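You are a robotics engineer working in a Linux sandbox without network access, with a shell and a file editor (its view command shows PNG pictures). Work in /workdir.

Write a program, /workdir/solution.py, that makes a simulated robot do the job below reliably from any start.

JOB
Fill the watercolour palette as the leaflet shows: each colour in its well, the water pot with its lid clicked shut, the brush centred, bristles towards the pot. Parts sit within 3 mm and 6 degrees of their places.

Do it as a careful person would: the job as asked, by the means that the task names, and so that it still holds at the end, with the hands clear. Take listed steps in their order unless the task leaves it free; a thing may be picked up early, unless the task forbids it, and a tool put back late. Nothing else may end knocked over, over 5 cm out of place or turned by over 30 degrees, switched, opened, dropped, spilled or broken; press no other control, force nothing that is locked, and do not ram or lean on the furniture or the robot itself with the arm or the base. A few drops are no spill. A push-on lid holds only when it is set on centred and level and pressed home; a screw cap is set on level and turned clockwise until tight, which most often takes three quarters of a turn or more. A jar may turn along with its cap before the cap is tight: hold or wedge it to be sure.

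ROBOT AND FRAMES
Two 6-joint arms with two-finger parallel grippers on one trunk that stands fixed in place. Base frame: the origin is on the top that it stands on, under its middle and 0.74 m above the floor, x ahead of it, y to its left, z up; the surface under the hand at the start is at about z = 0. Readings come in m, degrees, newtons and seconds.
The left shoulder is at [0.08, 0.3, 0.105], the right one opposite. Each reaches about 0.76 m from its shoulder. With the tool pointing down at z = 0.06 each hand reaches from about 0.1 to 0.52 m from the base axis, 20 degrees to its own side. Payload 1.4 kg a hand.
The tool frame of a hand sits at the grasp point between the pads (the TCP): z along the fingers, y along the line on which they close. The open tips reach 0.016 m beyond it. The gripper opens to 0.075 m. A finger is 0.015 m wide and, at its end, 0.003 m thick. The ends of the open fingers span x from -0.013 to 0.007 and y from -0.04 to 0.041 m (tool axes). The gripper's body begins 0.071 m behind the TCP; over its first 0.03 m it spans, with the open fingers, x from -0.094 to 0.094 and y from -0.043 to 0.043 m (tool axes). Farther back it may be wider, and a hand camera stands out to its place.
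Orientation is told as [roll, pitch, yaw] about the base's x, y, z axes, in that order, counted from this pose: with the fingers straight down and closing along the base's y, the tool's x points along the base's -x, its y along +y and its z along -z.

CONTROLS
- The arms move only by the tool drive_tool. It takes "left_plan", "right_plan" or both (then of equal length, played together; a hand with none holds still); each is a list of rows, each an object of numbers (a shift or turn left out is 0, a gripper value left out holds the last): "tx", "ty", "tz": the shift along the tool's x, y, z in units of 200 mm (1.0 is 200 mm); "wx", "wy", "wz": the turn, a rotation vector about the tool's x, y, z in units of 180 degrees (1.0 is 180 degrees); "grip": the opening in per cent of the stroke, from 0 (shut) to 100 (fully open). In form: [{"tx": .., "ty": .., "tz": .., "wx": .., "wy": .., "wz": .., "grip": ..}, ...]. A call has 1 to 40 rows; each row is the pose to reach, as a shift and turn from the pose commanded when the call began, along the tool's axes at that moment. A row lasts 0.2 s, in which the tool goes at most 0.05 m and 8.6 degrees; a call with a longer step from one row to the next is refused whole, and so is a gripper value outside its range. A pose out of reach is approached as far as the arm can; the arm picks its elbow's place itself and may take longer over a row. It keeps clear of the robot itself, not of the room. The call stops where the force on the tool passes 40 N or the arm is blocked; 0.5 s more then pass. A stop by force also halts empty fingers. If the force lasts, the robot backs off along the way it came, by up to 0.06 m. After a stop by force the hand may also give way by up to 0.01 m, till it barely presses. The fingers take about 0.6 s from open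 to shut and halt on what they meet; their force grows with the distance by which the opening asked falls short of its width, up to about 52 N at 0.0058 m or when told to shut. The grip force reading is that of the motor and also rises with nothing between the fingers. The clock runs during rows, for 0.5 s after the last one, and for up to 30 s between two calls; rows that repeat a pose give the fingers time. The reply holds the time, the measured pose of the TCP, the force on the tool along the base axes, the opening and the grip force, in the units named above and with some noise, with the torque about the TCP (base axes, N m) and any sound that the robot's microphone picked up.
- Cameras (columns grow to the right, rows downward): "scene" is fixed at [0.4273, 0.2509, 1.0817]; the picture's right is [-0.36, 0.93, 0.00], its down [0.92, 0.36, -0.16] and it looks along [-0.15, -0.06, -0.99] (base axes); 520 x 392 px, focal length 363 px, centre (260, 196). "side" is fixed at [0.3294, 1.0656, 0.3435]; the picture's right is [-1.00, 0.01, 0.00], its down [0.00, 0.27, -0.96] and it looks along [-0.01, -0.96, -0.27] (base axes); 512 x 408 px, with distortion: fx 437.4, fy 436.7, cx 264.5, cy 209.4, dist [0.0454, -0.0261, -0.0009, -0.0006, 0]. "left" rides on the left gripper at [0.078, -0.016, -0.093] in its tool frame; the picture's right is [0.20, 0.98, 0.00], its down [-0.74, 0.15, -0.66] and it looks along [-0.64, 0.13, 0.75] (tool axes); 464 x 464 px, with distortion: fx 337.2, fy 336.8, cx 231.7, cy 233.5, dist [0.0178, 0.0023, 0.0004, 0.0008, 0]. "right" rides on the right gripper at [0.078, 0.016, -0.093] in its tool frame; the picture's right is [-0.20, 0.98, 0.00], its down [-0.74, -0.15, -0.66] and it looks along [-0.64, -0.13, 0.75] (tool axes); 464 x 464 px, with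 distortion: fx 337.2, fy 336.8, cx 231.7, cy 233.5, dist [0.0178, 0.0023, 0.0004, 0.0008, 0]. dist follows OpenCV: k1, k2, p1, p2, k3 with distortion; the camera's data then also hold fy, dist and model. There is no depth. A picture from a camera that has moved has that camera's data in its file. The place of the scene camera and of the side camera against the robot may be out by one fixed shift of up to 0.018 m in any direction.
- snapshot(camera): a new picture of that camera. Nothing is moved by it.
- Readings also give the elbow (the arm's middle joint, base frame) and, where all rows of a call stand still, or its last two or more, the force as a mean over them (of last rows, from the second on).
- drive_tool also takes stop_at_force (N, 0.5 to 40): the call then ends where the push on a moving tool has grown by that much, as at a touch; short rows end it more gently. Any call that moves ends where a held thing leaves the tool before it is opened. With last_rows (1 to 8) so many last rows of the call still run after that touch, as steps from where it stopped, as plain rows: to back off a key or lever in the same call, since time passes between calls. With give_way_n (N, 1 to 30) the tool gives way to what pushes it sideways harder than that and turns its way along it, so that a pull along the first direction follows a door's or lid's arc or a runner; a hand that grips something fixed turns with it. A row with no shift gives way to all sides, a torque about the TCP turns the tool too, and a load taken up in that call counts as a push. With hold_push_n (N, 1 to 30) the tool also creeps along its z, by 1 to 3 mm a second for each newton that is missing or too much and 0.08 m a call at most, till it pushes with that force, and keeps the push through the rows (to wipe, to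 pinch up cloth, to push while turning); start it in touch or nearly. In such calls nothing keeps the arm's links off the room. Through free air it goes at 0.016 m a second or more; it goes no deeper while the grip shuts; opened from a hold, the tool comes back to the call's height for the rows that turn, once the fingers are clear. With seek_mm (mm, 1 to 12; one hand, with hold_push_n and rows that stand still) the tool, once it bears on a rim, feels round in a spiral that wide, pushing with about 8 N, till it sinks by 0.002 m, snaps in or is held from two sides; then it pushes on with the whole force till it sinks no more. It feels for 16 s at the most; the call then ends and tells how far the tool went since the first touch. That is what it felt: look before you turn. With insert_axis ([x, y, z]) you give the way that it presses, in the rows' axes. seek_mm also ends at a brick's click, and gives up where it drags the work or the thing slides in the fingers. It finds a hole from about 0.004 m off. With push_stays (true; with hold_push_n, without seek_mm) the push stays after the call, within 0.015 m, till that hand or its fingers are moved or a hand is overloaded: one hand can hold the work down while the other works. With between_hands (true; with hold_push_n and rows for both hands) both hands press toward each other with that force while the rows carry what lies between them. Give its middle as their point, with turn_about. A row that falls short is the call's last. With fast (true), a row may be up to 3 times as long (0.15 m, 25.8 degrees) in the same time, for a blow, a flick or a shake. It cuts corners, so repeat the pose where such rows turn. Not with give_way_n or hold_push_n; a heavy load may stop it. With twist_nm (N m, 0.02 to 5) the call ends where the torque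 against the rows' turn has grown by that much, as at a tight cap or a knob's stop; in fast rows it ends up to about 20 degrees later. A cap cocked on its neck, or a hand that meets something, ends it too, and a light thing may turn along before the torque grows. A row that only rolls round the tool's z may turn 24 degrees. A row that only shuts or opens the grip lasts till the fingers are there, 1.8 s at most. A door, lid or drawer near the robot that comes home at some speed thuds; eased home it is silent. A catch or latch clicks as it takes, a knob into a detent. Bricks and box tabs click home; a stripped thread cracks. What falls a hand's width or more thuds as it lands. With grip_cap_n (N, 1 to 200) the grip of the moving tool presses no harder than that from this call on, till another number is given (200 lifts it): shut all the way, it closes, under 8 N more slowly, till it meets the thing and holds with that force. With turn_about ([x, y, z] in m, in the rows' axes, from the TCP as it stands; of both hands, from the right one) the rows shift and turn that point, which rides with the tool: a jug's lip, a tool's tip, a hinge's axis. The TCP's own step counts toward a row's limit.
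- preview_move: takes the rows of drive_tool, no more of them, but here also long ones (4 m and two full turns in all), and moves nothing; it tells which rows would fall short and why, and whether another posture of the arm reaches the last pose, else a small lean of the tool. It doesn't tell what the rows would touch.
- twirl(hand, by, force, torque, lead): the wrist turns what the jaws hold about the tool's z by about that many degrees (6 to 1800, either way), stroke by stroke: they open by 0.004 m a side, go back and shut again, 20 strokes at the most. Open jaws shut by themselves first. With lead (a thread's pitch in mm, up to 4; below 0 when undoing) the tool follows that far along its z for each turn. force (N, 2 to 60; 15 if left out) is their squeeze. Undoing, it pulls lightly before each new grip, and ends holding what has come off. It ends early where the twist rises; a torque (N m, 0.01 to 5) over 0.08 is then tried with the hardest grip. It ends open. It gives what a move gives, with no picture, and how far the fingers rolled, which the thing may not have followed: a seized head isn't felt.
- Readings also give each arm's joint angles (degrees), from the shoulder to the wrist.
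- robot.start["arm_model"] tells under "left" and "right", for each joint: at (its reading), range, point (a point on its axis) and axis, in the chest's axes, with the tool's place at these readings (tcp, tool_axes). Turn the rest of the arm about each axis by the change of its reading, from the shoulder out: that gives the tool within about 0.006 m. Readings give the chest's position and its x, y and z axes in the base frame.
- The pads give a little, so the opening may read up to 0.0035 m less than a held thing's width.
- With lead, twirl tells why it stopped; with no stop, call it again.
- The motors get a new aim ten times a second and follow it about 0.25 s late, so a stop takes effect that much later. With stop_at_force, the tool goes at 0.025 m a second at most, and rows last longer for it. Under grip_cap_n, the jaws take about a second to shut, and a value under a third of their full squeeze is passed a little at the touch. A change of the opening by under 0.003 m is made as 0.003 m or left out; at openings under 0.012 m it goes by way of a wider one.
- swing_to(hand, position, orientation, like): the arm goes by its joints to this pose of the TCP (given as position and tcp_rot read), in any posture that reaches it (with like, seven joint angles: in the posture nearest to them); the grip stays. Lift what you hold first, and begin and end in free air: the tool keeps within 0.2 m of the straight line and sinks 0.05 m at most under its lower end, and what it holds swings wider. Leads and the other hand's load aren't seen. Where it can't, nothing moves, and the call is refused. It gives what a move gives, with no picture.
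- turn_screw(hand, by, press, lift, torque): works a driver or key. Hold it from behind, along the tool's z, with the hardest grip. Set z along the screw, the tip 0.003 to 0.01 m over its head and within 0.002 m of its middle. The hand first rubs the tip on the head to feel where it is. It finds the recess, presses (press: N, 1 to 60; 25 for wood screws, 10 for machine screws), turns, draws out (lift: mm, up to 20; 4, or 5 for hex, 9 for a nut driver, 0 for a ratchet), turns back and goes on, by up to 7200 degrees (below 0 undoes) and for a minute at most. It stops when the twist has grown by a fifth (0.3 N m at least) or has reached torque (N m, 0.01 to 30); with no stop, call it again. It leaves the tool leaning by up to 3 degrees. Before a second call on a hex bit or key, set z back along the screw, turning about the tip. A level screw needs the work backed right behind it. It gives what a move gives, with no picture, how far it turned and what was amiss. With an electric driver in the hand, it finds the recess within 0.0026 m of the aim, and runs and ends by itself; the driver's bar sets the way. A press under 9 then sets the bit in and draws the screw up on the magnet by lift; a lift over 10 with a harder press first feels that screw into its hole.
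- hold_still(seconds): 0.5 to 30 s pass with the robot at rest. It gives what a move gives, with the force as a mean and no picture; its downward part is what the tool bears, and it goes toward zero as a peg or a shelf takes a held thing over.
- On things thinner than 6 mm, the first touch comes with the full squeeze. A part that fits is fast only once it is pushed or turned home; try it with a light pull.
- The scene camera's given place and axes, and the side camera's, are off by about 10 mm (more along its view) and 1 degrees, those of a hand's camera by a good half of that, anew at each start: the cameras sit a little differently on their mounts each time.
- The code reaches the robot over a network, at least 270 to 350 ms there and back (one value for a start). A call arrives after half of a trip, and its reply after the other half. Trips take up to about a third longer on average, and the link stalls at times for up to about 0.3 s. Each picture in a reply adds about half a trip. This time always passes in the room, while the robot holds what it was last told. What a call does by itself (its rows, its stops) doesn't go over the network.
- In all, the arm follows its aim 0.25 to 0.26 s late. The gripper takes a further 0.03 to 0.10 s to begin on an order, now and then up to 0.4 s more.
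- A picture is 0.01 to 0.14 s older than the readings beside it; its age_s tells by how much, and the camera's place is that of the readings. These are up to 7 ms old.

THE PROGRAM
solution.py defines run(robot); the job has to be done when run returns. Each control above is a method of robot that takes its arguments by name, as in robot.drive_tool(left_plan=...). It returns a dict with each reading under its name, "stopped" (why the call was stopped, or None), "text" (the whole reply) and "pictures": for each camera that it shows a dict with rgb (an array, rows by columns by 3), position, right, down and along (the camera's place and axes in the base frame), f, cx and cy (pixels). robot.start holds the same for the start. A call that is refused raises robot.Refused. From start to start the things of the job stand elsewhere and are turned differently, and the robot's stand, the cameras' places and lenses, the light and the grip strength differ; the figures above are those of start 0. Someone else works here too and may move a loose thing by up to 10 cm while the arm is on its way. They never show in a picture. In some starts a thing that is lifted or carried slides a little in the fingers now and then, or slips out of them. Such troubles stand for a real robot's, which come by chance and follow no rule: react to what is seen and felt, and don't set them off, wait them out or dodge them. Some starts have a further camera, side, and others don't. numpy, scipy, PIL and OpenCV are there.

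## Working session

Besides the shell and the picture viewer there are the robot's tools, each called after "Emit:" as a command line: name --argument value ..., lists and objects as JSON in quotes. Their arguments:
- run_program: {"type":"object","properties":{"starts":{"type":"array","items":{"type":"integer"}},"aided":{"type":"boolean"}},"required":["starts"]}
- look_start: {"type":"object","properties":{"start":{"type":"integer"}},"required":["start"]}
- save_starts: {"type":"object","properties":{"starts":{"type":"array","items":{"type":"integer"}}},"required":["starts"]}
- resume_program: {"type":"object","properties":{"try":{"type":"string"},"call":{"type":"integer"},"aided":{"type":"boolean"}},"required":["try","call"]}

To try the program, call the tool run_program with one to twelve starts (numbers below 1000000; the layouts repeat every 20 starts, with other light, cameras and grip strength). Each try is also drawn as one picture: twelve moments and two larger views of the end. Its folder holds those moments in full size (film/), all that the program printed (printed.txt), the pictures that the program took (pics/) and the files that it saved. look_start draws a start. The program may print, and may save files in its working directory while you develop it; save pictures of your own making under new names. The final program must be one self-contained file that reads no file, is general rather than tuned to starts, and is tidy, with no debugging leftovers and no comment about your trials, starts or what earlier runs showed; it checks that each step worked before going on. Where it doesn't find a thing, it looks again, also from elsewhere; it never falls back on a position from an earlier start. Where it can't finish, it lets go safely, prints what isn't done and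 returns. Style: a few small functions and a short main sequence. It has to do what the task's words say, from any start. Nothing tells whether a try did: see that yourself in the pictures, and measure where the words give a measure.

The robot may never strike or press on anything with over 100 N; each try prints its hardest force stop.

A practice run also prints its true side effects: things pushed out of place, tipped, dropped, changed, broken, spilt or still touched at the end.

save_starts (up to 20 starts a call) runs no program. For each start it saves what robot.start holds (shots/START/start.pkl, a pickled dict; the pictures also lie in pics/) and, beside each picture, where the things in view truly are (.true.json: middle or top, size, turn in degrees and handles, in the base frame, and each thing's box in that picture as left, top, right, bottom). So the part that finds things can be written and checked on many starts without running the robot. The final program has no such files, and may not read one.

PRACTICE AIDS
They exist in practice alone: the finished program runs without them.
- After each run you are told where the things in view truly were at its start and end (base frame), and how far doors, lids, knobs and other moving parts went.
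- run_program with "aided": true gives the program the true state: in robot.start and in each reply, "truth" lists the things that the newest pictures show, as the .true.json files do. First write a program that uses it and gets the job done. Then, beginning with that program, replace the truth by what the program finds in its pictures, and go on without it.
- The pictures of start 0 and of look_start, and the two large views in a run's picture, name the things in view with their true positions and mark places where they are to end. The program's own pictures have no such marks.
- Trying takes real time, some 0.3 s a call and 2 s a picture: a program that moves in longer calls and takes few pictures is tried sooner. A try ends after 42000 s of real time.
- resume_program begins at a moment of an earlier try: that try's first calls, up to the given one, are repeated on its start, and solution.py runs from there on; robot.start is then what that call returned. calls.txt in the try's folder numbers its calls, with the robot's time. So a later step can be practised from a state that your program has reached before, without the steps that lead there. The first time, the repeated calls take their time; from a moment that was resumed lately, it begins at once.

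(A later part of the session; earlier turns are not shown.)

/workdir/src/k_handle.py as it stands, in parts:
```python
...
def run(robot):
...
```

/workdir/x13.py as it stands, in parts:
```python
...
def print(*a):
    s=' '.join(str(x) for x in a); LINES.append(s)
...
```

```bash
cd /workdir; python3 - <<'E'
import io,contextlib
with contextlib.redirect_stdout(io.StringIO()): from t81 import *
print('told'); run(two,1.5,1,1,'told',show=True); print('slip'); run([(0,1)],1.5,1,1,'slip',show=True)
for w,wm in((1,1),(.5,1),(1,1.5)):
  print(w,wm,run(two,w,1,wm,'told'),run(two,w,1,wm,'slip'))
print('own',run(two,1.5,1,1,'told','own'),run(two,1.5,1,1,'slip','own'))
E
sed -n 1,80p src/k_handle.py | grep -n "def check_face" -A16
```

```text
told
   44 5 orange pan 0 [0, 1] place [0.49 0.  ] [0.1 2. ] 1.8 | best ok []
   44 5 orange pan 0 [1, 2] place [0.   0.84] [2. 2.] 5.4 | best ok []
   44 5 orange pan 0 [0, 2] place [0.83 0.82] [3. 2.] 6.2 | best ok []
   83 89 pink pan 0 [0, 2] flip [0.84 0.81] [2.4 2.7] 0.0 | best ok [(array([0.84, 0.81]), array([1.6, 1.7]), 0.0)]
slip
   4 106 pink pan 180 [0, 1] flip [0.77 0.81] [1.8 1.8] 0.0 | best ok [(array([0.77, 0.81]), array([0.1, 0.1]), 0.0)]
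   16 110 pink pan 180 [0, 1] flip [0.81 0.7 ] [1.9 1.9] 0.0 | best ok [(array([0.81, 0.71]), array([0.2, 0.4]), 0.0)]
   42 5 pink pan 180 [0, 1] flip [0.77 0.83] [1.8 1.8] 0.0 | best ok [(array([0.77, 0.83]), array([0.1, 0.1]), 0.0)]
   44 5 orange pan 0 [0, 1] place [0.49 0.  ] [0.1 2. ] 1.8 | best ok []
   51 5 yellow pan 90 [0, 1] flip [0.84 0.83] [2.6 2.6] 0.0 | best ok [(array([0.84, 0.83]), array([2.4, 2.9]), 0.0)]
   55 61 pink pan 180 [0, 1] flip [0.82 0.66] [1.8 1.8] 0.0 | best ok [(array([0.82, 0.66]), array([0.1, 0.1]), 0.0)]
   58 61 orange pan 90 [0, 1] flip [0.78 0.33] [0.4 2.3] 0.0 | best ok [(array([0.78, 0.33]), array([0.1, 2.5]), 0.0)]
   68 62 pink pan 180 [0, 1] flip [0.84 0.77] [2.4 1.8] 0.0 | best ok [(array([0.84, 0.77]), array([0.5, 0.1]), 0.0)]
   93 89 white pan 180 [0, 1] flip [0.76 0.81] [0.2 1.2] 0.0 | best ok [(array([0.78, 0.8 ]), array([0.2, 1.1]), 0.0)]
   100 97 pink pan 180 [0, 1] flip [0.84 0.83] [2. 2.] 0.0 | best ok [(array([0.84, 0.82]), array([0.2, 0.2]), 0.0)]
1 1 {'ok': 237, 'place': 3} {'ok': 324, 'flip': 9, 'place': 3}
0.5 1 {'ok': 237, 'place': 3} {'ok': 324, 'flip': 9, 'place': 3}
1 1.5 {'ok': 237, 'place': 3} {'ok': 324, 'flip': 9, 'place': 3}
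own {'ok': 234, 'place': 3, 'flip': 3} {'ok': 327, 'place': 3, 'flip': 6}
30:def check_face(pan, pictures):
31-    """Tell by the groove whether close pictures show a pan's paint or its underside, if they show either well."""
32-    facing = unit(apply(inv(pan.pose), pictures[-1].eye))[2]
33-    fits = [picture.fit(pan, pan.pose @ pan.flips[int(facing < 0)], (2, 2, 2, 3, 3, 3)) for picture in pictures]
34-    depths = [pan.groove_depth(picture, T) for picture, (T, score) in zip(pictures, fits) if score > 0.43]
35-    print('groove', round(facing, 2), np.round([100 * score for _, score in fits]), np.round(depths, 1))  # dev
36-    painted, resting = max(depths, default=0) > 3, pan.pose[2, :3] @ pan.up() > np.cos(10 * DEG)
37-    if depths and abs(facing) > STEEP and (painted or resting):
38-        pan.doubtful = not painted
39-        if painted != (facing > 0):
40-            pan.last_seen = pan.pose = pan.pose @ pan.flips[1]
41-            raise Trouble(f'the {pan.name} lies the other way round')
42-
43-
44-def close_in(bench, part, aim, opening):
45-    """Bring the open fingers round a part, by sight as far as it shows well."""
46-    arm, planned, pictures = bench.arm, part.pose @ inv(aim), []
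```

```bash
cd /workdir; ls; ls src; wc -l src/*.py; cat build.sh
```

```text
an1.py
an2.py
an3.py
an4.py
an5.py
an6.py
build.sh
cam.py
cases.py
chk.py
dev.py
e1.py
e2.py
e3.py
e4.py
edgefit.py
ends.py
fends.py
fends2.py
fseq.py
fwhites.py
g.py
kin.py
lib.py
mont.py
off.py
old
p21.py
pics
plot.py
runs
s.py
shots
solution.py
src
start0
sub.py
t1.py
t10.py
t11.py
t12.py
t13.py
t14.py
t15.py
t16.py
t17.py
t18.py
t19.py
t2.py
t20.py
t21.py
t22.py
t3.py
t30.py
t31.py
t32.py
t33.py
t34.py
t35.py
t36.py
t37.py
t38.py
t39.py
t4.py
t40.py
t41.py
t42.py
t43.py
t44.py
t45.py
t46.py
t47.py
t48.py
t49.py
t5.py
t50.py
t51.py
t52.py
t53.py
t54.py
t55.py
t56.py
t57.py
t58.py
t59.py
t6.py
t60.py
t61.py
t62.py
t63.py
t64.py
t65.py
t66.py
t67.py
t68.py
t69.py
t7.py
t70.py
t71.py
t72.py
t73.py
t74.py
t75.py
t76.py
t77.py
t78.py
t79.py
t8.py
t80.py
t81.py
t9.py
tl.py
tmp
truthlib.py
v.py
w.py
whites.py
x1.py
x10.py
x11.py
x12.py
x13.py
x2.py
x3.py
x4.py
x5.py
x6.py
x7.py
x8.py
x9.py
x_common.py
xs.py
a_geometry.py
b_shapes.py
c_vision.py
d_arm.py
e_world.py
f_clear.py
g_calibrate.py
h_bench.py
i_survey.py
j_plan.py
k_handle.py
  126 src/a_geometry.py
   93 src/b_shapes.py
  128 src/c_vision.py
  198 src/d_arm.py
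  267 src/e_world.py
   95 src/f_clear.py
   33 src/g_calibrate.py
  135 src/h_bench.py
  212 src/i_survey.py
  136 src/j_plan.py
  279 src/k_handle.py
 1702 total
#!/bin/bash
cd /workdir
if [ $# -gt 0 ]; then cat src/[a-y]_*.py "$@" > solution.py; else cat src/[a-y]_*.py | grep -v '# dev$' > solution.py; fi
python3 -c "import ast;ast.parse(open('/workdir/solution.py').read())"
```

```bash
cd /workdir; cat src/a_geometry.py src/b_shapes.py src/c_vision.py
```

```text
"""Fill the watercolour palette: ten pans, the water pot, its lid and the brush.

The fixed camera finds the large things and tells where parts may lie. The left hand's camera tells
the parts apart and guides every grasp and every insertion, by fitting their outlines to its pictures.
The right arm only moves out of the way. Sizes are in metres and radians unless they say otherwise.
"""
import functools
import heapq
import itertools

import cv2
import numpy as np
from numpy.lib.stride_tricks import sliding_window_view
from numpy.linalg import inv, norm
from scipy.optimize import least_squares, linear_sum_assignment
from scipy.spatial import ConvexHull
from scipy.spatial.transform import Rotation

MM, DEG = 0.001, np.pi / 180
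X, Y, Z = AXES = np.eye(3)
DOWN = np.diag([-1.0, 1.0, -1.0])


class Trouble(Exception):
    """A step did not work out."""


# ---------------------------------------------------------------- geometry

def turn(vector):
    return cv2.Rodrigues(np.array(vector, float))[0]


def turn_vector(R):
    return Rotation.from_matrix(R).as_rotvec()


def pose(R=np.eye(3), p=(0, 0, 0)):
    T = np.eye(4)
    T[:3, :3], T[:3, 3] = R, p
    return T


def shift(p):
    return pose(p=p)


def nudge(step):
    """The pose of a shift and a rotation vector."""
    return pose(turn(step[3:]), step[:3])


def about(point, vector):
    """The motion that turns about a point."""
    R = turn(vector)
    return pose(R, point - R @ point)


def between(A, B):
    """Shift and rotation vector from pose A to pose B, in A's axes."""
    D = inv(A) @ B
    return np.r_[D[:3, 3], turn_vector(D[:3, :3])]


def apart(A, B):
    """The angle between the attitudes of two poses."""
    return np.arccos(np.clip((np.sum(A[:3, :3] * B[:3, :3]) - 1) / 2, -1, 1))


def apply(T, points):
    return points @ T[:3, :3].T + T[:3, 3]


def unit(v):
    return v / (norm(v, axis=-1, keepdims=True) + 1e-12)


def angle(a, b, axis):
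    """The angle from a to b about the axis."""
    return np.arctan2(np.cross(a, b) @ axis, a @ b - (a @ axis) * (b @ axis))


def heading(v):
    return np.arctan2(v[1], v[0])


def level(p, yaw):
    return pose(turn(yaw * Z), p)


def grid(*axes):
    return np.array(list(itertools.product(*axes)), float)


def box(size, centre=(0, 0, 0)):
    return (grid(*[(-0.5, 0.5)] * 3) * size + centre) * MM


def ring(count):
    a = np.arange(count) * 2 * np.pi / count
    return np.c_[np.cos(a), np.sin(a), 0 * a]


def drum(radius, low, high):
    return np.vstack([ring(16) * radius + z * Z for z in (low, high)]) * MM


class Solid:
    """The convex hull of some points."""

    def __init__(self, points):
        self.planes = np.unique(ConvexHull(points).equations.round(6), axis=0)
        self.centre = points.mean(0)
        self.radius = norm(points - self.centre, axis=1).max()

    def distance(self, points):
        return (points @ self.planes[:, :3].T + self.planes[:, 3]).max(-1)

    def hides(self, points, eye, margin):
        """Which of the points lie behind the solid, grown by the margin."""
        rays = points - eye
        rate = rays @ self.planes[:, :3].T
        reach = (margin - self.planes[:, :3] @ eye - self.planes[:, 3]) / np.where(rate == 0, 1e-12, rate)
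        enter = np.where(rate < 0, reach, 0).max(1)
        leave = np.where(rate >= 0, reach, np.inf).min(1)
        return enter < np.minimum(leave, 1 - 4 * MM / norm(rays, axis=1))


# ---------------------------------------------------------------- shapes (sizes in mm)
# An outline has a row for each sample of an edge: its place, its direction, the way across
# it, and 1 where the picture gets lighter that way or 0 where it may change either way.

def edge(a, b, across, count, lighter=1, trim=0.12):
    a, b = np.array(a) * MM, np.array(b) * MM
    along = np.linspace(trim, 1 - trim, count)[:, None]
    return np.c_[a + along * (b - a), np.tile(np.r_[unit(b - a), across, lighter], (count, 1))]


def frame(centre, width, length, counts, way=1, lighter=1, trim=0.12):
    """A level rectangle, crossed outwards (way 1) or inwards (-1)."""
    c, u, v = np.array(centre), X * width / 2, Y * length / 2
    return np.vstack([part for s in (-1, 1) for part in (
        edge(c + s * v - u, c + s * v + u, s * way * Y, counts[0], lighter, trim),
        edge(c + s * u - v, c + s * u + v, s * way * X, counts[1], lighter, trim))])


def circle(centre, radius, count, way=1, lighter=1):
    out = ring(count)
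    return np.c_[(centre + radius * out) * MM, np.cross(Z, out), way * out, np.full(count, lighter)]


def limb(a, b, radii, eye, count, lighter=1):
    """The two sides of a cone from a to b as seen from the eye, crossed inwards."""
    a, b = np.array(a, float), np.array(b, float)
    side = unit(np.cross(b - a, eye / MM - a))
    return [edge(a + s * radii[0] * side, b + s * radii[1] * side, -s * side, count, lighter) for s in (-1, 1)]


def band(x, radius, eye, across, lighter):
    """The visible part of a ring round the x axis."""
    facing = unit(eye * [0, 1, 1])
    out = np.array([turn(a * X) @ facing for a in np.linspace(-0.8, 0.8, 5)])
    return np.c_[(x * X + radius * out) * MM, np.cross(X, out), np.tile(np.r_[across, lighter], (5, 1))]


# The paints in the order of their wells, which lie in two rows in the palette's frame.
PAINTS = dict(white=(235, 235, 235), yellow=(235, 228, 126), orange=(239, 182, 122), red=(220, 83, 80),
              pink=(230, 154, 200), purple=(152, 102, 193), blue=(79, 102, 210), green=(95, 169, 117),
              brown=(172, 116, 79), black=(79, 78, 76))
PALE = PAINTS['white'], PAINTS['yellow']  # in glare they look like a pan's bare underside
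LIGHT, BLOWN_OUT = PALE + (PAINTS['orange'], PAINTS['pink']), 248  # and so do these where a picture is that bright
BOARD_TOP, PALETTE_TOP, POT_TOP = 9 * MM, 29 * MM, 53 * MM
WELLS = [np.array([-96.5 + 36 * column, y, 0]) for y in (45, -11) for column in range(5)]
POT_WELL = np.array([92.2, 20, 0])
PAN_SIZE = np.array([24, 36, 14])


def tub_outline(eye):
    """The edges of a pan that stand against the background."""
    eye, half, parts = eye / MM, PAN_SIZE / 2 - [0.1, 0.1, 0.3], []
    for i, j, k in ((0, 1, 2), (0, 2, 1), (1, 2, 0)):
        for si, sj in itertools.product((-1, 1), repeat=2):
            if (si * eye[i] > half[i]) != (sj * eye[j] > half[j]):
                corner, along = half * (si * AXES[i] + sj * AXES[j]), half * AXES[k]
                side = unit(np.cross(along, eye - corner))
                parts.append(edge(corner - along, corner + along, -side * np.sign(side @ corner), (7, 10, 4)[k]))
    return np.vstack(parts)


def drum_outline(eye, radius, half, lighter):
    """The end that faces the eye, the visible arc of the other end, and the sides."""
    up = 1 if eye[2] > 0 else -1
    far = circle(-up * half * Z, radius, 36, -1, 0)
    far = far[np.sum((eye - far[:, :3]) * far[:, 6:9], 1) < -0.2 * norm(eye)]
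    return [circle(up * half * Z, radius, 36, -1, lighter), far] + limb(-half * Z, half * Z, (radius,) * 2, eye, 3, 0)


def finger_outline(opening):
    parts = []
    for side in (-1, 1):
        inner, outer, heel, root, knee, hip = (FINGER + Y * opening / MM / 2) * [1, side, 1]
        parts += [edge(heel, root, -side * Y, 14), edge(inner, heel, -side * Y, 4, trim=0.2),
                  edge(outer, knee, side * Y, 8), edge(knee, hip, side * Y, 8), edge(inner, outer, Z, 2, trim=0.4)]
    return np.vstack(parts)


# A shut finger in the tool's frame: the corners that its camera sees, and two convex pieces that hold it.
FINGER = np.array([[5.6, 0.9, 16.7], [7.1, 3.2, 15.7], [-7, 0.3, 14.2],
                   [-52.2, 3.1, -36.5], [6.9, 8.3, -11.8], [7, 21.6, -43.7]])
FINGER_PIECES = (
    [(x, y, z) for z, xs, ys in ((16, (7, -6), (0, 3)), (-12, (7, -31), (0, 8.5))) for x in xs for y in ys],
    [(x, y, z) for z, xs, ys in ((-12, (7, -31), (0, 8.5)), (-68, (9, -88), (0, 32))) for x in xs for y in ys])


def hand_hulls(opening):
    """Corners of the fingers and of the gripper's rail, in the tool's frame."""
    finger = [np.array(piece) * MM + Y * opening / 2 for piece in FINGER_PIECES]
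    rail = box((108, 100 + opening / MM / 2, 26), (-42, 0, -78))
    return [piece * [1, side, 1] for piece in finger for side in (-1, 1)] + [rail]


# ---------------------------------------------------------------- fitting outlines to pictures

TONES = dict(grey=lambda rgb: rgb.mean(-1), white=lambda rgb: rgb.min(-1), red=lambda rgb: rgb[..., 0] - rgb[..., 1])


class Picture:
    """A picture, the pose of its camera and the solids that block its view."""

    def __init__(self, data):
        self.rgb = cv2.GaussianBlur(data['rgb'].astype(np.float32), (0, 0), 0.7)
        self.focal = np.array([data['f'], data.get('fy', data['f'])])
        self.centre = np.array([data['cx'], data['cy']])
        self.distortion = data.get('dist', np.zeros(5))
        axes = Rotation.from_matrix(np.array([data['right'], data['down'], data['along']]).T)
        self.pose = pose(axes.as_matrix(), data['position'])
        self.hand, self.blockers = [], []

    @property
    def eye(self):
        return self.pose[:3, 3]

    def pixels(self, points):
        local = (points - self.eye) @ self.pose[:3, :3]
        x, y = np.moveaxis(local[..., :2] / np.maximum(local[..., 2:], 0.01), -1, 0)
        k1, k2, p1, p2, k3 = self.distortion
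        r = np.minimum(x * x + y * y, 2)
        gain = 1 + r * (k1 + r * (k2 + r * k3))
        return self.centre + self.focal * np.stack([x * gain + 2 * p1 * x * y + p2 * (r + 2 * x * x),
                                                    y * gain + 2 * p2 * x * y + p1 * (r + 2 * y * y)], -1)

    def sample(self, pixels):
        flat = pixels.reshape(len(pixels), -1, 2).astype(np.float32)
        values = cv2.remap(self.rgb, flat, None, cv2.INTER_CUBIC, borderMode=cv2.BORDER_REPLICATE)
        return values.reshape(pixels.shape[:-1] + (3,))

    def colour(self, points):
        return np.median(self.sample(self.pixels(points)), 0)

    def shows(self, points):
        pixels = self.pixels(points)
        seen = ((pixels > 3) & (pixels < np.array(self.rgb.shape[1::-1]) - 4)).all(1)
        for solid in self.hand + self.blockers:
            seen &= ~solid.hides(points, self.eye, MM)
        return seen

    def trace(self, outline, T):
        """An outline's rows at a pose, their pixels, and the normals to the edges there."""
        rows = outline(apply(inv(T), self.eye))
        steps = 1e-4 * np.array([0 * rows[:, :3], rows[:, 3:6], rows[:, 6:9]])
        at, ahead, aside = self.pixels(apply(T, rows[:, :3] + steps))
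        normals = unit(ahead - at)[:, ::-1] * [1, -1]
        return rows, at, normals * np.where(np.sum(normals * (aside - at), 1) < 0, -1, 1)[:, None]

    def edges_near(self, at, normals, lighter, tone, reach):
        """How far along each normal the best edge lies, and its contrast."""
        steps = np.arange(-reach - 1, reach + 1.1, 0.5)
        spread = np.linspace(-1.5, 1.5, 4)[:, None, None] * normals[:, ::-1] * [1, -1]
        lines = at[:, None, None] + steps[:, None, None] * normals[:, None, None] + spread.swapaxes(0, 1)[:, None]
        profile = self.sample(lines).mean(2)
        toned = TONES[tone](profile)
        slope = np.where(lighter[:, None] > 0, toned[:, 2:] - toned[:, :-2],
                         norm(profile[:, 2:] - profile[:, :-2], axis=2) / 1.7)
        before, here, after, steps = slope[:, :-2], slope[:, 1:-1], slope[:, 2:], steps[2:-2]
        peaks = np.where((here >= before) & (here >= after), np.maximum(here, 0), 0)
        best = np.arange(len(at)), np.argmax(np.sqrt(peaks) * np.exp(-(steps / reach) ** 2), 1)
        fine = 0.25 * (before - after)[best] / np.minimum((before - 2 * here + after)[best], -1e-6)
        return steps[best[1]] + np.clip(fine, -0.5, 0.5), peaks[best]

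    def fit(self, thing, prior, spread, axes=AXES, reaches=(6, 4, 3, 2, 2)):
        """The pose near the prior that lays a thing's outline on the picture's edges, and how well it does.

        The spread tells how far the prior may be out along and about the axes, in mm and degrees.
        """
        scaled = np.kron(np.eye(2), prior[:3, :3].T @ axes) / (np.array(spread) * np.repeat([MM, DEG], 3))
        T, stiffness = prior, scaled @ scaled.T + np.diag(np.r_[0, 0, 0, 1e8 * thing.spindle])
        for reach in reaches:
            rows, at, normals = self.trace(thing.outline, T)
            seen = self.shows(apply(T, rows[:, :3]))
            if seen.sum() < 12:
                return T, 0.0
            rows, at, normals = rows[seen], at[seen], normals[seen]
            offsets, contrast = self.edges_near(at, normals, rows[:, 9], thing.tone, reach)
            trust = contrast / (contrast + 3) * (contrast > 1.5)
            moves = np.array([np.tile(a, (len(rows), 1)) for a in AXES] + [np.cross(a, rows[:, :3]) for a in AXES])
            slopes = np.sum((self.pixels(apply(T, rows[:, :3] + 1e-5 * moves)) - at) * normals, 2).T / 1e-5
            step, off_prior = np.zeros(6), between(prior, T)
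            for _ in range(4):
                weighted = slopes.T * trust / (1 + ((slopes @ step - offsets) / (0.25 * reach)) ** 2) / 0.6 ** 2
                step = np.linalg.solve(weighted @ slopes + stiffness, weighted @ offsets - stiffness @ off_prior)
            T = T @ nudge(step)
        return T, np.mean(trust * np.exp(-((slopes @ step - offsets) / 0.8) ** 2))

    @functools.lru_cache(maxsize=4)
    def edge_maps(self, tone):
        """At half the size: how clearly the picture changes, and how clearly it gets lighter, in each of 16 ways."""
        small = cv2.resize(cv2.GaussianBlur(self.rgb, (0, 0), 1.1), None, fx=0.5, fy=0.5)
        ways = ring(16)[:, :2].astype(np.float32)
        slope = np.stack(np.gradient(TONES[tone](small))[::-1], -1)
        rising = np.maximum(slope @ ways.T / (norm(slope, axis=-1, keepdims=True) + 2), 0) ** 4
        slope = np.stack(np.gradient(small, axis=(1, 0)), -1)
        either = (norm(slope @ ways.T, axis=2) / (norm(slope, axis=(2, 3))[..., None] + 4)) ** 4
        return np.moveaxis(np.dstack([either, rising]), -1, 0).copy()

    def slide(self, thing, guesses, radius):
        """Slide each guessed pose of a thing over the picture by up to a radius; gives (score, pose), best first."""
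        span = int(radius * self.focal[0] / norm(guesses[0][:3, 3] - self.eye) / 2) + 1
        maps = np.pad(self.edge_maps(thing.tone), ((0, 0), (span, span), (span, span)))
        windows, found = sliding_window_view(maps, (2 * span + 1,) * 2, (1, 2)), []
        for T in guesses:
            rows, at, normals = self.trace(thing.outline, T)
            seen = self.shows(apply(T, rows[:, :3]))
            if seen.sum() < 12:
                continue
            column, line = ((at[seen] + 0.5) / 2).astype(int).T
            way = np.round(heading(normals[seen].T) * 8 / np.pi).astype(int) % 16 + 16 * rows[seen, 9].astype(int)
            scores = windows[way, line, column].sum(0) / (seen.sum() + 8)
            dv, du = np.array(np.unravel_index(scores.argmax(), scores.shape)) - span
            depth = (T[:3, 3] - self.eye) @ self.pose[:3, 2]
            found.append((scores.max(), shift(self.pose[:3, :2] @ ([du, dv] / self.focal) * 2 * depth) @ T))
        return sorted(found, key=lambda item: -item[0])

    def search(self, thing, guesses, radius, spread, axes=AXES, tries=4):
        """The best fit from guesses that may be out by the radius, and its score."""
        best = self.slide(thing, guesses, radius)[:tries]
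        fits = [self.fit(thing, T, spread, axes, (5, 4, 3, 2, 2)) for _, T in best]
        return max(fits, key=lambda fit: fit[1], default=(guesses[0], 0.0))
```

```bash
cd /workdir; cat src/d_arm.py src/e_world.py
```

```text
# ---------------------------------------------------------------- the arm

JOINTS = [0, 1, 3, 4, 5, 6]  # which of the seven readings belong to real joints
FRICTION = np.array([0.2, 0.35, 0.35, 0.35, 0.3, 0.25]) * DEG  # how far each joint stays behind its aim
SHAKE = np.array([0.3, 0.55, -0.7, 0.6, 0.3, 0.35]) * DEG  # a wobble that frees the joints but hardly moves the tool
STIFFNESS = np.array([80, 80, 80, 22, 22, 22])  # N m per radian
HUB = np.radians([0, 100, 65, 90])  # the middle joints in a high posture to pass through
STROKE, ELBOW_BEND, ELBOW_FOLD = 75 * MM, 32 * DEG, 125 * DEG
CAMERA = np.array([78, -16, -93]) * MM


class Chain:
    """The kinematics of an arm: three parallel joints between a base joint and a two-joint wrist."""

    def __init__(self, model, chest):
        self.rest, self.limits = np.radians(model['at'])[JOINTS], np.radians(model['range'])[JOINTS]
        self.points, self.axes = np.array(model['point'])[JOINTS] + chest, unit(np.array(model['axis'])[JOINTS])
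        tool_axes = Rotation.from_matrix(np.transpose(model['tool_axes']))
        self.tool = pose(tool_axes.as_matrix(), np.add(model['tcp'], chest))
        self.wrist = self.points[5] + self.axes[5] * ((self.points[4] - self.points[5]) @ self.axes[5])

    def motions(self, q):
        """How each link has moved from the model's posture."""
        steps = [about(p, axis * a) for p, axis, a in zip(self.points, self.axes, q - self.rest)]
        return list(itertools.accumulate(steps, np.matmul))

    def forward(self, q):
        return self.motions(q)[-1] @ self.tool

    def inverse(self, T):
        """The joint angles for a pose, whatever their limits; None beyond the arm's length."""
        (base, shoulder, elbow, hand, _, _), (up, side, _, _, swivel, roll) = self.points, self.axes
        motion = T @ inv(self.tool)
        first = angle(self.wrist - base, apply(motion, self.wrist) - base, up)
        motion = about(base, -first * up) @ motion
        pointing = motion[:3, :3] @ roll
        pitch = angle(np.cross(side, roll), np.cross(side, pointing), side)
        fifth = angle(roll, turn(-pitch * side) @ pointing, swivel)
        sixth = angle(swivel, turn(-fifth * swivel) @ turn(-pitch * side) @ motion[:3, :3] @ swivel, roll)
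        goal = apply(motion, self.wrist) + turn(pitch * side) @ (hand - self.wrist) - shoulder
        upper, fore = elbow - shoulder, hand - elbow
        cosine = (goal @ goal - upper @ upper - fore @ fore) / (2 * norm(upper) * norm(fore))
        if abs(cosine) > 1:
            return None
        third = np.arccos(cosine) - angle(upper, fore, side)
        second = angle(upper + turn(third * side) @ fore, goal, side)
        middle = self.limits.mean(1)
        q = self.rest + [first, second, third, pitch - second - third, fifth, sixth]
        return (q - middle + np.pi) % (2 * np.pi) - np.pi + middle

    def load(self, q):
        """Roughly the torque of the arm's weight about each joint."""
        links = self.motions(q)
        masses = ((1, 1.3, self.points[1:3].mean(0)), (2, 1.0, self.points[2:4].mean(0)), (3, 0.5, self.points[4]),
                  (4, 0.4, self.points[4]), (5, 0.8, apply(self.tool, np.array([-44, 0, -110]) * MM)))
        moments = np.array([[*(mass * apply(links[link], place)), mass] for link, mass, place in masses])
        beyond = np.cumsum(np.vstack([np.zeros(4), moments])[::-1], 0)[::-1]
        arms = [b[:3] - b[3] * apply(link, p) for b, link, p in zip(beyond, links, self.points)]
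        return np.sum(np.cross(arms, -9.8 * Z) * [link[:3, :3] @ a for link, a in zip(links, self.axes)], 1)


class Arm:
    """The left arm. Poses are true ones: the joints' offsets and sag are allowed for."""

    def __init__(self, robot):
        self.robot, self.reply = robot, robot.start
        self.chain = Chain(robot.start['arm_model']['left'], robot.start['chest position'])
        self.told_mount = inv(self.chain.tool) @ Picture(robot.start['pictures']['left']).pose
        self.mount = pose(self.told_mount[:3, :3], CAMERA)
        self.offsets, self.sag = np.zeros(6), np.array([0, 0.0005, 0.0015, 0.012, 0.003, 0])
        self.angles, self.droop, self.heard = self.chain.rest, np.zeros(6), ''
        self.aim, self.adrift = self.chain.tool, True

    @property
    def opening(self):
        return self.reply['left_opening']

    @property
    def tool(self):
        return self.true_pose(self.angles)

    def true_pose(self, q):
        return self.chain.forward(q + self.offsets + self.sag * self.chain.load(q))

    def reaches(self, T, margin=3 * DEG):
        q = self.chain.inverse(T)
        low, high = self.chain.limits.T + self.offsets
        return q is not None and q[2] > ELBOW_BEND and all((low + margin < q) & (q < high - margin))

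    def joints(self, T):
        q = self.chain.inverse(T)
        if q is None:
            raise Trouble('a pose is out of reach')
        return q - self.offsets - self.sag * self.chain.load(q)

    def call(self, control, **arguments):
        try:
            return getattr(self.robot, control)(**arguments)
        except self.robot.Refused as refusal:
            raise Trouble(f'{control} was refused: {refusal}') from refusal

    def note(self, reply):
        self.reply, self.heard = reply, self.heard + str(reply.get('heard', ''))
        R = Rotation.from_euler('xyz', reply['left_tcp_rot'], degrees=True).as_matrix()
        self.read = pose(R @ DOWN, reply['left_position'])
        q = self.chain.inverse(self.read)
        self.angles = np.radians(reply['left_joint angles'])[JOINTS] if q is None else q

    def swing(self, T):
        """Go to a pose by the joints, which also tells anew what pose the robot was last commanded."""
        aim = self.chain.forward(self.joints(T))
        rot = Rotation.from_matrix(aim[:3, :3] @ DOWN).as_euler('xyz', degrees=True)
        self.note(self.call('swing_to', hand='left', position=aim[:3, 3].tolist(), orientation=rot.tolist(),
                            like=list(self.reply['left_joint angles'])))
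        self.aim, self.adrift = aim, False

    def rows(self, aims):
        steps = [between(self.aim, T) / np.repeat([0.2, np.pi], 3) for T in aims]
        return [dict(zip(('tx', 'ty', 'tz', 'wx', 'wy', 'wz'), step.tolist())) for step in steps]

    def allows(self, poses):
        """Whether the robot, which keeps clear of its own body, would let the tool get to the poses."""
        postures = [self.joints(T) for T in poses]
        hub = np.r_[postures[0][0], HUB, postures[0][5]]
        way = [*np.linspace(self.angles, hub, 7), *np.linspace(hub, postures[0], 7), *postures]
        return 'fall short' not in self.call('preview_move', left_plan=self.rows(map(self.chain.forward, way)))['text']

    def play(self, postures, opening=None, slack=20 * MM, **options):
        """Run through joint postures, one to a row, and end within the slack of the last one."""
        postures = np.clip(postures, *(self.chain.limits.T + [[DEG / 2], [-DEG / 2]]))
        for first in range(0, len(postures), 40):
            aims = [self.chain.forward(q) for q in postures[first:first + 40]]
            rows = self.rows(aims)
            if opening is not None:
                rows[0]['grip'] = float(np.clip(100 * opening / STROKE, 0, 100))
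            self.note(self.call('drive_tool', left_plan=rows, **options))
            self.aim, self.adrift = aims[-1], self.adrift or 'out of reach' in self.reply['text']
            if self.reply['stopped'] or norm(between(self.aim, self.read)[:3]) > slack:
                self.aim, self.adrift = self.read, True
                raise Trouble(self.reply['stopped'] or 'the arm did not get where it was sent')

    def spaced(self, postures, step):
        """Postures from the commanded one through the given ones, at most a row's step apart."""
        out = [self.chain.inverse(self.aim)]
        for q in postures:
            start = out[-1]
            path = [self.chain.forward(start + f * (q - start)) for f in np.linspace(0, 1, 5)]
            gaps = np.array([between(A, B) for A, B in zip(path, path[1:])])
            count = int(4 * (norm(gaps.reshape(4, 2, 3), axis=2) / [step, 7 * DEG]).max()) + 1
            out += [start + (q - start) * (i + 1) / count for i in range(count)]
        return out[1:]

    def glide(self, poses, step):
        """Move through nearby poses in straight lines, leading each joint by its friction."""
        here, path = self.tool, []
        for T in poses:
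            gap = between(here, T)
            count = int(max(norm(gap[:3]) / step, norm(gap[3:]) / (6 * step))) + 1
            path += [self.joints(here @ nudge(gap * (i + 1) / count)) for i in range(count)]
            here = T
        postures, behind = [], self.angles
        for q in path:
            lead = np.clip(2 * (q - behind), -FRICTION, FRICTION)
            postures.append(q + lead + self.droop)
            behind = np.clip(behind, q - FRICTION / 2, q + FRICTION / 2)
        self.play(self.spaced(postures, 0.04))

    def settle(self, T):
        """Go to a nearby pose and shake the joints free of their friction there."""
        q = self.joints(T)
        way = self.spaced([q + self.droop], 6 * MM)
        shakes = [way[-1] + SHAKE * size for size in np.repeat([1.6, -1.4, 1.2, -1, 0.8, -0.6], 2)]
        self.play(way + shakes + way[-1:])
        lag = np.clip(0.3 * (q - self.angles), -FRICTION / 2, FRICTION / 2)
        self.droop = np.clip(self.droop + lag, -2 * FRICTION, 2 * FRICTION)

    def lean_on(self, T, point, force):
        """Aim the joints beyond a pose, just so that their springs push a point down with about that force."""
        q = self.joints(T)
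        levers = [apply(self.chain.forward(q + 1e-4 * e) - self.chain.forward(q), point)[2] / 1e-4 for e in np.eye(6)]
        beyond = q - force * np.array(levers) / STIFFNESS
        self.play(self.spaced([beyond], 3 * MM) + [beyond] * 3, slack=np.inf)

    def grip(self, opening, force=None):
        options = {} if force is None else dict(grip_cap_n=force)
        self.play([self.chain.inverse(self.aim)] * 2, opening, **options)

    def look(self):
        """A picture from the hand's camera, with the camera's true pose."""
        picture = Picture(self.robot.snapshot(camera='left')['pictures']['left'])
        q = self.chain.inverse(picture.pose @ inv(self.told_mount))
        self.angles = self.angles if q is None else q
        tool = self.tool
        picture.pose = tool @ self.mount
        picture.hand = [Solid(apply(tool, hull)) for hull in hand_hulls(self.opening)]
        return picture


# ---------------------------------------------------------------- the things on the table

def lying(step, turns, *tilts):
    """Attitudes with some tilts about a thing's x and y, each at all headings."""
    return [turn(yaw * DEG * Z) @ turn(np.r_[tilt, 0] * DEG) for tilt in tilts for yaw in range(0, turns, step)]


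def tilted_way(side, pivot, tilt, steps):
    """Poses that are shifted to one side and up (mm), and turned about a pivot by a share of a tilt (degrees)."""
    return [shift((side * aside + Z * up) * MM) @ about(pivot * MM, tilt * share * DEG) for aside, up, share in steps]


class Thing:
    """Something with an outline to find in pictures and convex hulls to keep clear of."""
    tone, hulls, pose = 'white', (), None
    spindle = np.zeros(3)  # the axis about which it is round, if any

    def __init__(self, name):
        self.name = name

    def solids(self):
        return [] if self.pose is None else [Solid(apply(self.pose, hull)) for hull in self.hulls]

    def slip(self, picture, T):
        """How far along its x axis it lies from a pose, where its outline alone cannot be trusted to tell."""
        return 0

    def covers(self, point):
        """Whether a point lies on the thing as seen from above."""
        return any(solid.distance(np.r_[point[:2], solid.centre[2]]) < 6 * MM for solid in self.solids())


class Board(Thing):
    tone, hulls = 'grey', [box((640, 270, 30), -15 * Z)]

    def outline(self, eye):
        return frame((0, 0, 0), 640, 270, (40, 20), -1, 0, 0.02)


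class Leaflet(Thing):
    hulls = [np.array([(x, y, z) for x in (-215, 215) for y, z in ((-100, 0), (52, 268), (100, 268), (100, 0))]) * MM]

    def outline(self, eye):
        a, b, c, d = (-210, -96, 2), (210, -96, 2), (210, 57, 265), (-210, 57, 265)
        return np.vstack([edge(a, b, Y, 30), edge(d, c, -Y, 30), edge(a, d, X, 20), edge(b, c, -X, 20)])


class Palette(Thing):
    hulls = [box((250, 150, 20), -10 * Z)] + [box((8, 17, 17), (x, -56, 8.5)) for x in (-40, 20)]
    rim = frame((0, 0, 0), 250, 150, (30, 18), -1, 0, 0.02)

    def __init__(self, parts):
        super().__init__('palette')
        self.parts = parts

    def outline(self, eye):
        return np.vstack([self.rim] + [part.mark() + np.r_[part.place[:3, 3], np.zeros(7)] for part in self.parts])


class Part(Thing):
    """A thing that belongs at a place in the palette's frame."""
    twins = [np.eye(4)]  # turns that leave it as it was
    flips = [np.eye(4)]  # turns that leave only its shape as it was
    handle, bite = np.zeros(3), 9 * MM  # where it is taken, and how far down the fingers go
    distance, shade = 0.15, 0.18  # how far off to look at it, and how much its brightness varies
    slack, doubt = 0, (10, 10, 4, 10, 10, 10)  # how far a first guess of its pose may be out
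    depth = 3.5 * MM  # how far over its seat it may still be when it is let go
    axis = Z  # which of its axes must line up with its place
    doubtful = False  # whether it has yet to be seen which way round it lies

    def __init__(self, name, place=None, tint=None):
        super().__init__(name)
        self.place, self.tint, self.done = place, tint, False
        self.last_seen = self.released = None  # its poses when it was last seen and when it last left the fingers

    def lose(self):
        if self.pose is not None:
            self.last_seen, self.pose = self.pose, None

    def surprise(self, T):
        """A cost for a pose: parts lie upright, but near where one left the fingers it may have tumbled."""
        if self.released is not None and norm((T - self.released)[:2, 3]) < 0.06:
            return 1.5 * np.sqrt(abs(1 - T[:3, 2] @ self.released[:3, 2]))
        return 4 * np.sqrt(abs(1 - T[2, 2]))

    def mismatch(self, picture, T):
        """How unlike the part's colour the picture is at a pose, allowing for glare, shade and overexposure."""
        tint, points = self.look_from(unit(apply(inv(T), picture.eye)))
        points = apply(T, points)[picture.shows(apply(T, points))]
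        if len(points) < 4:
            return 2.0
        colour = picture.colour(points)
        gain, oddness = self.lighting(picture, T, colour, tint)

        def cost(excess):
            shown = np.minimum(np.multiply(tint, 1 + excess), 255 * gain if excess else 255)
            error, glare, shade = gain * colour - shown, 0.3 * (250 - shown), self.shade * shown
            scatter = 100 * AXES + np.outer(glare, glare) + np.outer(shade, shade)
            return 3 * excess + np.sqrt(error @ np.linalg.solve(scatter, error))

        return oddness + min(map(cost, np.linspace(0, 1, 11) if colour.max() > BLOWN_OUT else [0]))

    def lighting(self, picture, T, colour, tint):
        """A gain that makes up for the light on it, and a cost for colour where it should be white or the reverse."""
        return 1, 0

    def look_from(self, side):
        """The colour that it shows to one side, and where."""
        return self.tint, self.face

    def mark(self):
        """What shows of its place on the palette."""
        return np.zeros((0, 10))

    def up(self):
        """Which of its sides lies uppermost, in its own frame."""
        return max(np.vstack([AXES, -AXES]), key=self.pose[2, :3].dot)

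    def closings(self):
        """The directions in which the fingers can close on it, in its own frame."""
        return [axis for axis in np.vstack([AXES, -AXES]) if not axis @ self.up()]

    def extent(self, axis):
        return np.ptp(self.hulls[0] @ axis)

    def lands(self, up):
        """How far from upright it comes to rest when it is let go with that side up."""
        planes = self.shape.planes
        return np.arccos(-planes[np.argmax(planes[:, :3] @ up / planes[:, 3]), 2])

    def shape(self):
        return Solid(self.hulls[0])

    def outside(self):
        return wire(self.hulls[0], 12 * MM)

    def paths(self):
        """Chains of its poses, in the palette's frame, that lead it into its place."""
        return [[self.place @ step @ twin for step in way] for twin in self.twins for way in self.ways_in()]


class Pan(Part):
    hulls, twins, flips = [box(PAN_SIZE)], [np.eye(4), pose(turn(np.pi * Z))], [np.eye(4), pose(turn(np.pi * Y))]
    paint, groove = frame((0, 0, 6.7), 21.3, 33.3, (6, 9)), frame((0, 0, 6.9), 21.9, 33.9, (4, 6))
    rim, well = frame((0, 0, 7), 22.6, 34.6, (5, 7)), frame(-Z, 25.2, 37.2, (4, 5))
    face, shade = grid((-4, 0, 4), (-8, 0, 8), [7]) * MM, 0.1
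    rests = lying(15, 180, (0, 0)) + lying(20, 360, (20, 0), (0, 25), (90, 0), (0, 90))

    def outline(self, eye):
        inner = [self.paint] if self.name != 'white pan' else [self.groove] * int(norm(eye) < 0.16)
        return np.vstack([tub_outline(eye)] + inner * int(unit(eye)[2] > 0.2))

    def lighting(self, picture, T, colour, tint):
        across = self.rim[:, None, :3] + np.linspace(-0.7, 0.7, 5)[:, None] * MM * self.rim[:, None, 6:9]
        colours, blur = picture.sample(picture.pixels(apply(T, across))), 0.2 * norm(T[:3, 3] - picture.eye)
        white = np.percentile(colours[np.arange(len(colours)), colours.min(2).argmax(1)], 60, axis=0).clip(1)
        stained = max(0.8 - blur - white.min() / white.max(), 0)
        bare = max((colour / white).min() - 0.8 - blur, 0) * (tint not in (LIGHT if colour.max() > BLOWN_OUT else PALE))
        return (235 / white.mean() / (1 + blur)) ** 0.6, 20 * stained + 30 * bare

    def look_from(self, side):
        if side[2] > 0.2:
            return self.tint, self.face
        return PAINTS['white'], self.face * ([1, 1, -1] if side[2] < -0.2 else [0.5, 0.5, 0])

    def lose(self):
        super().lose()
        self.doubtful = self.released is not None

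    def groove_depth(self, picture, T):
        """How much darker than paint and rim a picture is between them, for a quarter of the way round."""
        rows = frame((0, 0, 6.9), 21.9, 33.9, (12, 12), trim=0.15)
        points = apply(T, rows[:, None, :3] + np.arange(-2.4, 1.3, 0.2)[:, None] * MM * rows[:, None, 6:9])
        profiles = picture.sample(picture.pixels(points)).reshape(8, 6, -1, 3).mean(1)
        banks = np.minimum(np.maximum.accumulate(profiles, 1), np.maximum.accumulate(profiles[:, ::-1], 1)[:, ::-1])
        return np.sort((banks - profiles).max((1, 2)) * picture.shows(points[:, -1]).reshape(8, 6).all(1))[-2]

    def mark(self):
        return self.paint[1::2] if self.done else self.well

    def ways_in(self):
        """Dip one corner into the well, draw it into the well's corner, and lay the pan level."""
        for sides in grid((-1, 1), (-1, 1), [0]):
            yield tilted_way(sides, (sides - Z) * PAN_SIZE / 2, np.cross(Z, sides * [7.5, 5, 0]),
                             [(-2.6, 11, 1), (-2.6, 2.5, 1), (5, 2.5, 1), (5, 1, 0.2), (1, -1.5, 0)])


class Round(Part):
    spindle, twins = Z, [level((0, 0, 0), yaw * DEG) for yaw in range(0, 360, 15)]

    def up(self):
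        return unit(self.pose[2, :3] * ([0, 0, 1] if abs(self.pose[2, 2]) > 0.7 else [1, 1, 0]))

    def closings(self):
        return ring(16) if self.up()[2] else [side * np.cross(Z, self.up()) for side in (-1, 1)]


class Pot(Round):
    tone, hulls, bite, depth = 'grey', [drum(22, -18, 18)], 15 * MM, 5 * MM
    face, rests = ring(8) * 12 * MM + 18 * MM * Z, [AXES] + lying(15, 360, (15, 0), (90, 0))

    def outline(self, eye):
        blur = max(0.5, 4 * norm(eye))
        inside = [circle(17.9 * Z, 21.6 - blur, 36)] * int(eye[2] > 0)
        return np.vstack(drum_outline(eye, 21.6 + blur, 17.9, 1) + inside)

    def mark(self):
        return super().mark() if self.done else circle(-8 * Z, 22.8, 24)

    def ways_in(self):
        """Dip one side of its foot into the well, draw it against the wall, and stand the pot up."""
        for side in ring(4):
            yield tilted_way(side, 22 * side - 18 * Z, np.cross(Z, side) * 6,
                             [(-2.5, 15, 1), (-2.5, 6.5, 1), (5, 6.5, 1), (4, 3, 0.2), (-3, 1, -0.3), (0, -5, 0)])


class Lid(Round):
    tone, hulls, bite, depth = 'grey', [drum(25, -6, 6)], 9.5 * MM, 3.3 * MM
    face, rests = ring(8) * 15 * MM + 6 * MM * Z, [AXES] + lying(30, 360, (15, 0))

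    def outline(self, eye):
        return np.vstack(drum_outline(eye, 25.1, 5.6, 0))

    def ways_in(self):
        """Hook one side of its skirt over the pot's rim, and lay the lid level."""
        for side in ring(4):
            yield tilted_way(side, 23 * side - 6 * Z, np.cross(Z, side) * 12,
                             [(4, 14, 1), (4, 0, 1), (-6, 0, 1), (-6, -1, 0.4), (-3, -3, 0), (0, -1, 0)])


class Brush(Part):
    tone, hulls, bite = 'red', [box((173, 11, 11))], 10.5 * MM
    face, rests = np.linspace(-55 * MM * X, 20 * MM * X, 9), lying(4, 360, (0, 0))
    axis, slack, doubt, distance = X, 0.1, (10, 10, 4, 2, 2, 5), 0.19
    spindle, handle = X, -7 * MM * X

    def outline(self, eye):
        handle = ((-86.7, -61.5, (3, 5.45), 6), (-61.5, 38.3, (5.45, 5.45), 18))
        sides = [side for a, b, radii, count in handle for side in limb(a * X, b * X, radii, eye, count)]
        return np.vstack(sides + [band(-86.7, 3, eye, X, 1), band(38.3, 5.3, eye, -X, 1), band(58.5, 5, eye, X, 0)])

    def slip(self, picture, T):
        """Follow the red of the handle to where the ferrule begins."""
        shifts, eye = np.arange(-40, 41), apply(inv(T), picture.eye)
        points = apply(T, np.vstack([band(38.3 + x, 5.3, eye, X, 1)[:, :3] for x in shifts]))
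        red, green, _ = picture.sample(picture.pixels(points)).clip(1).T
        redness = np.clip(10 * (0.83 - green / red), -1, 1) * picture.shows(points)
        return shifts[np.argmax(np.cumsum(redness.reshape(len(shifts), -1).mean(1)) - 0.1 * abs(shifts))] * MM

    def closings(self):
        return [Y, -Y]

    def ways_in(self):
        yield [shift(up * MM * Z) for up in (17, 0)]


def all_parts():
    """The parts in the order of the leaflet's steps, each with its place."""
    pans = [Pan(f'{colour} pan', shift((well + Z) * MM), PAINTS[colour]) for colour, well in zip(PAINTS, WELLS)]
    return pans + [Pot('water pot', shift((POT_WELL + 8 * Z) * MM), (175, 173, 169)),
                   Lid('lid', shift((POT_WELL + 23 * Z) * MM), (108, 176, 169)),
                   Brush('brush', shift(np.array([1.9, -56, 10.5]) * MM), (200, 100, 85))]
```

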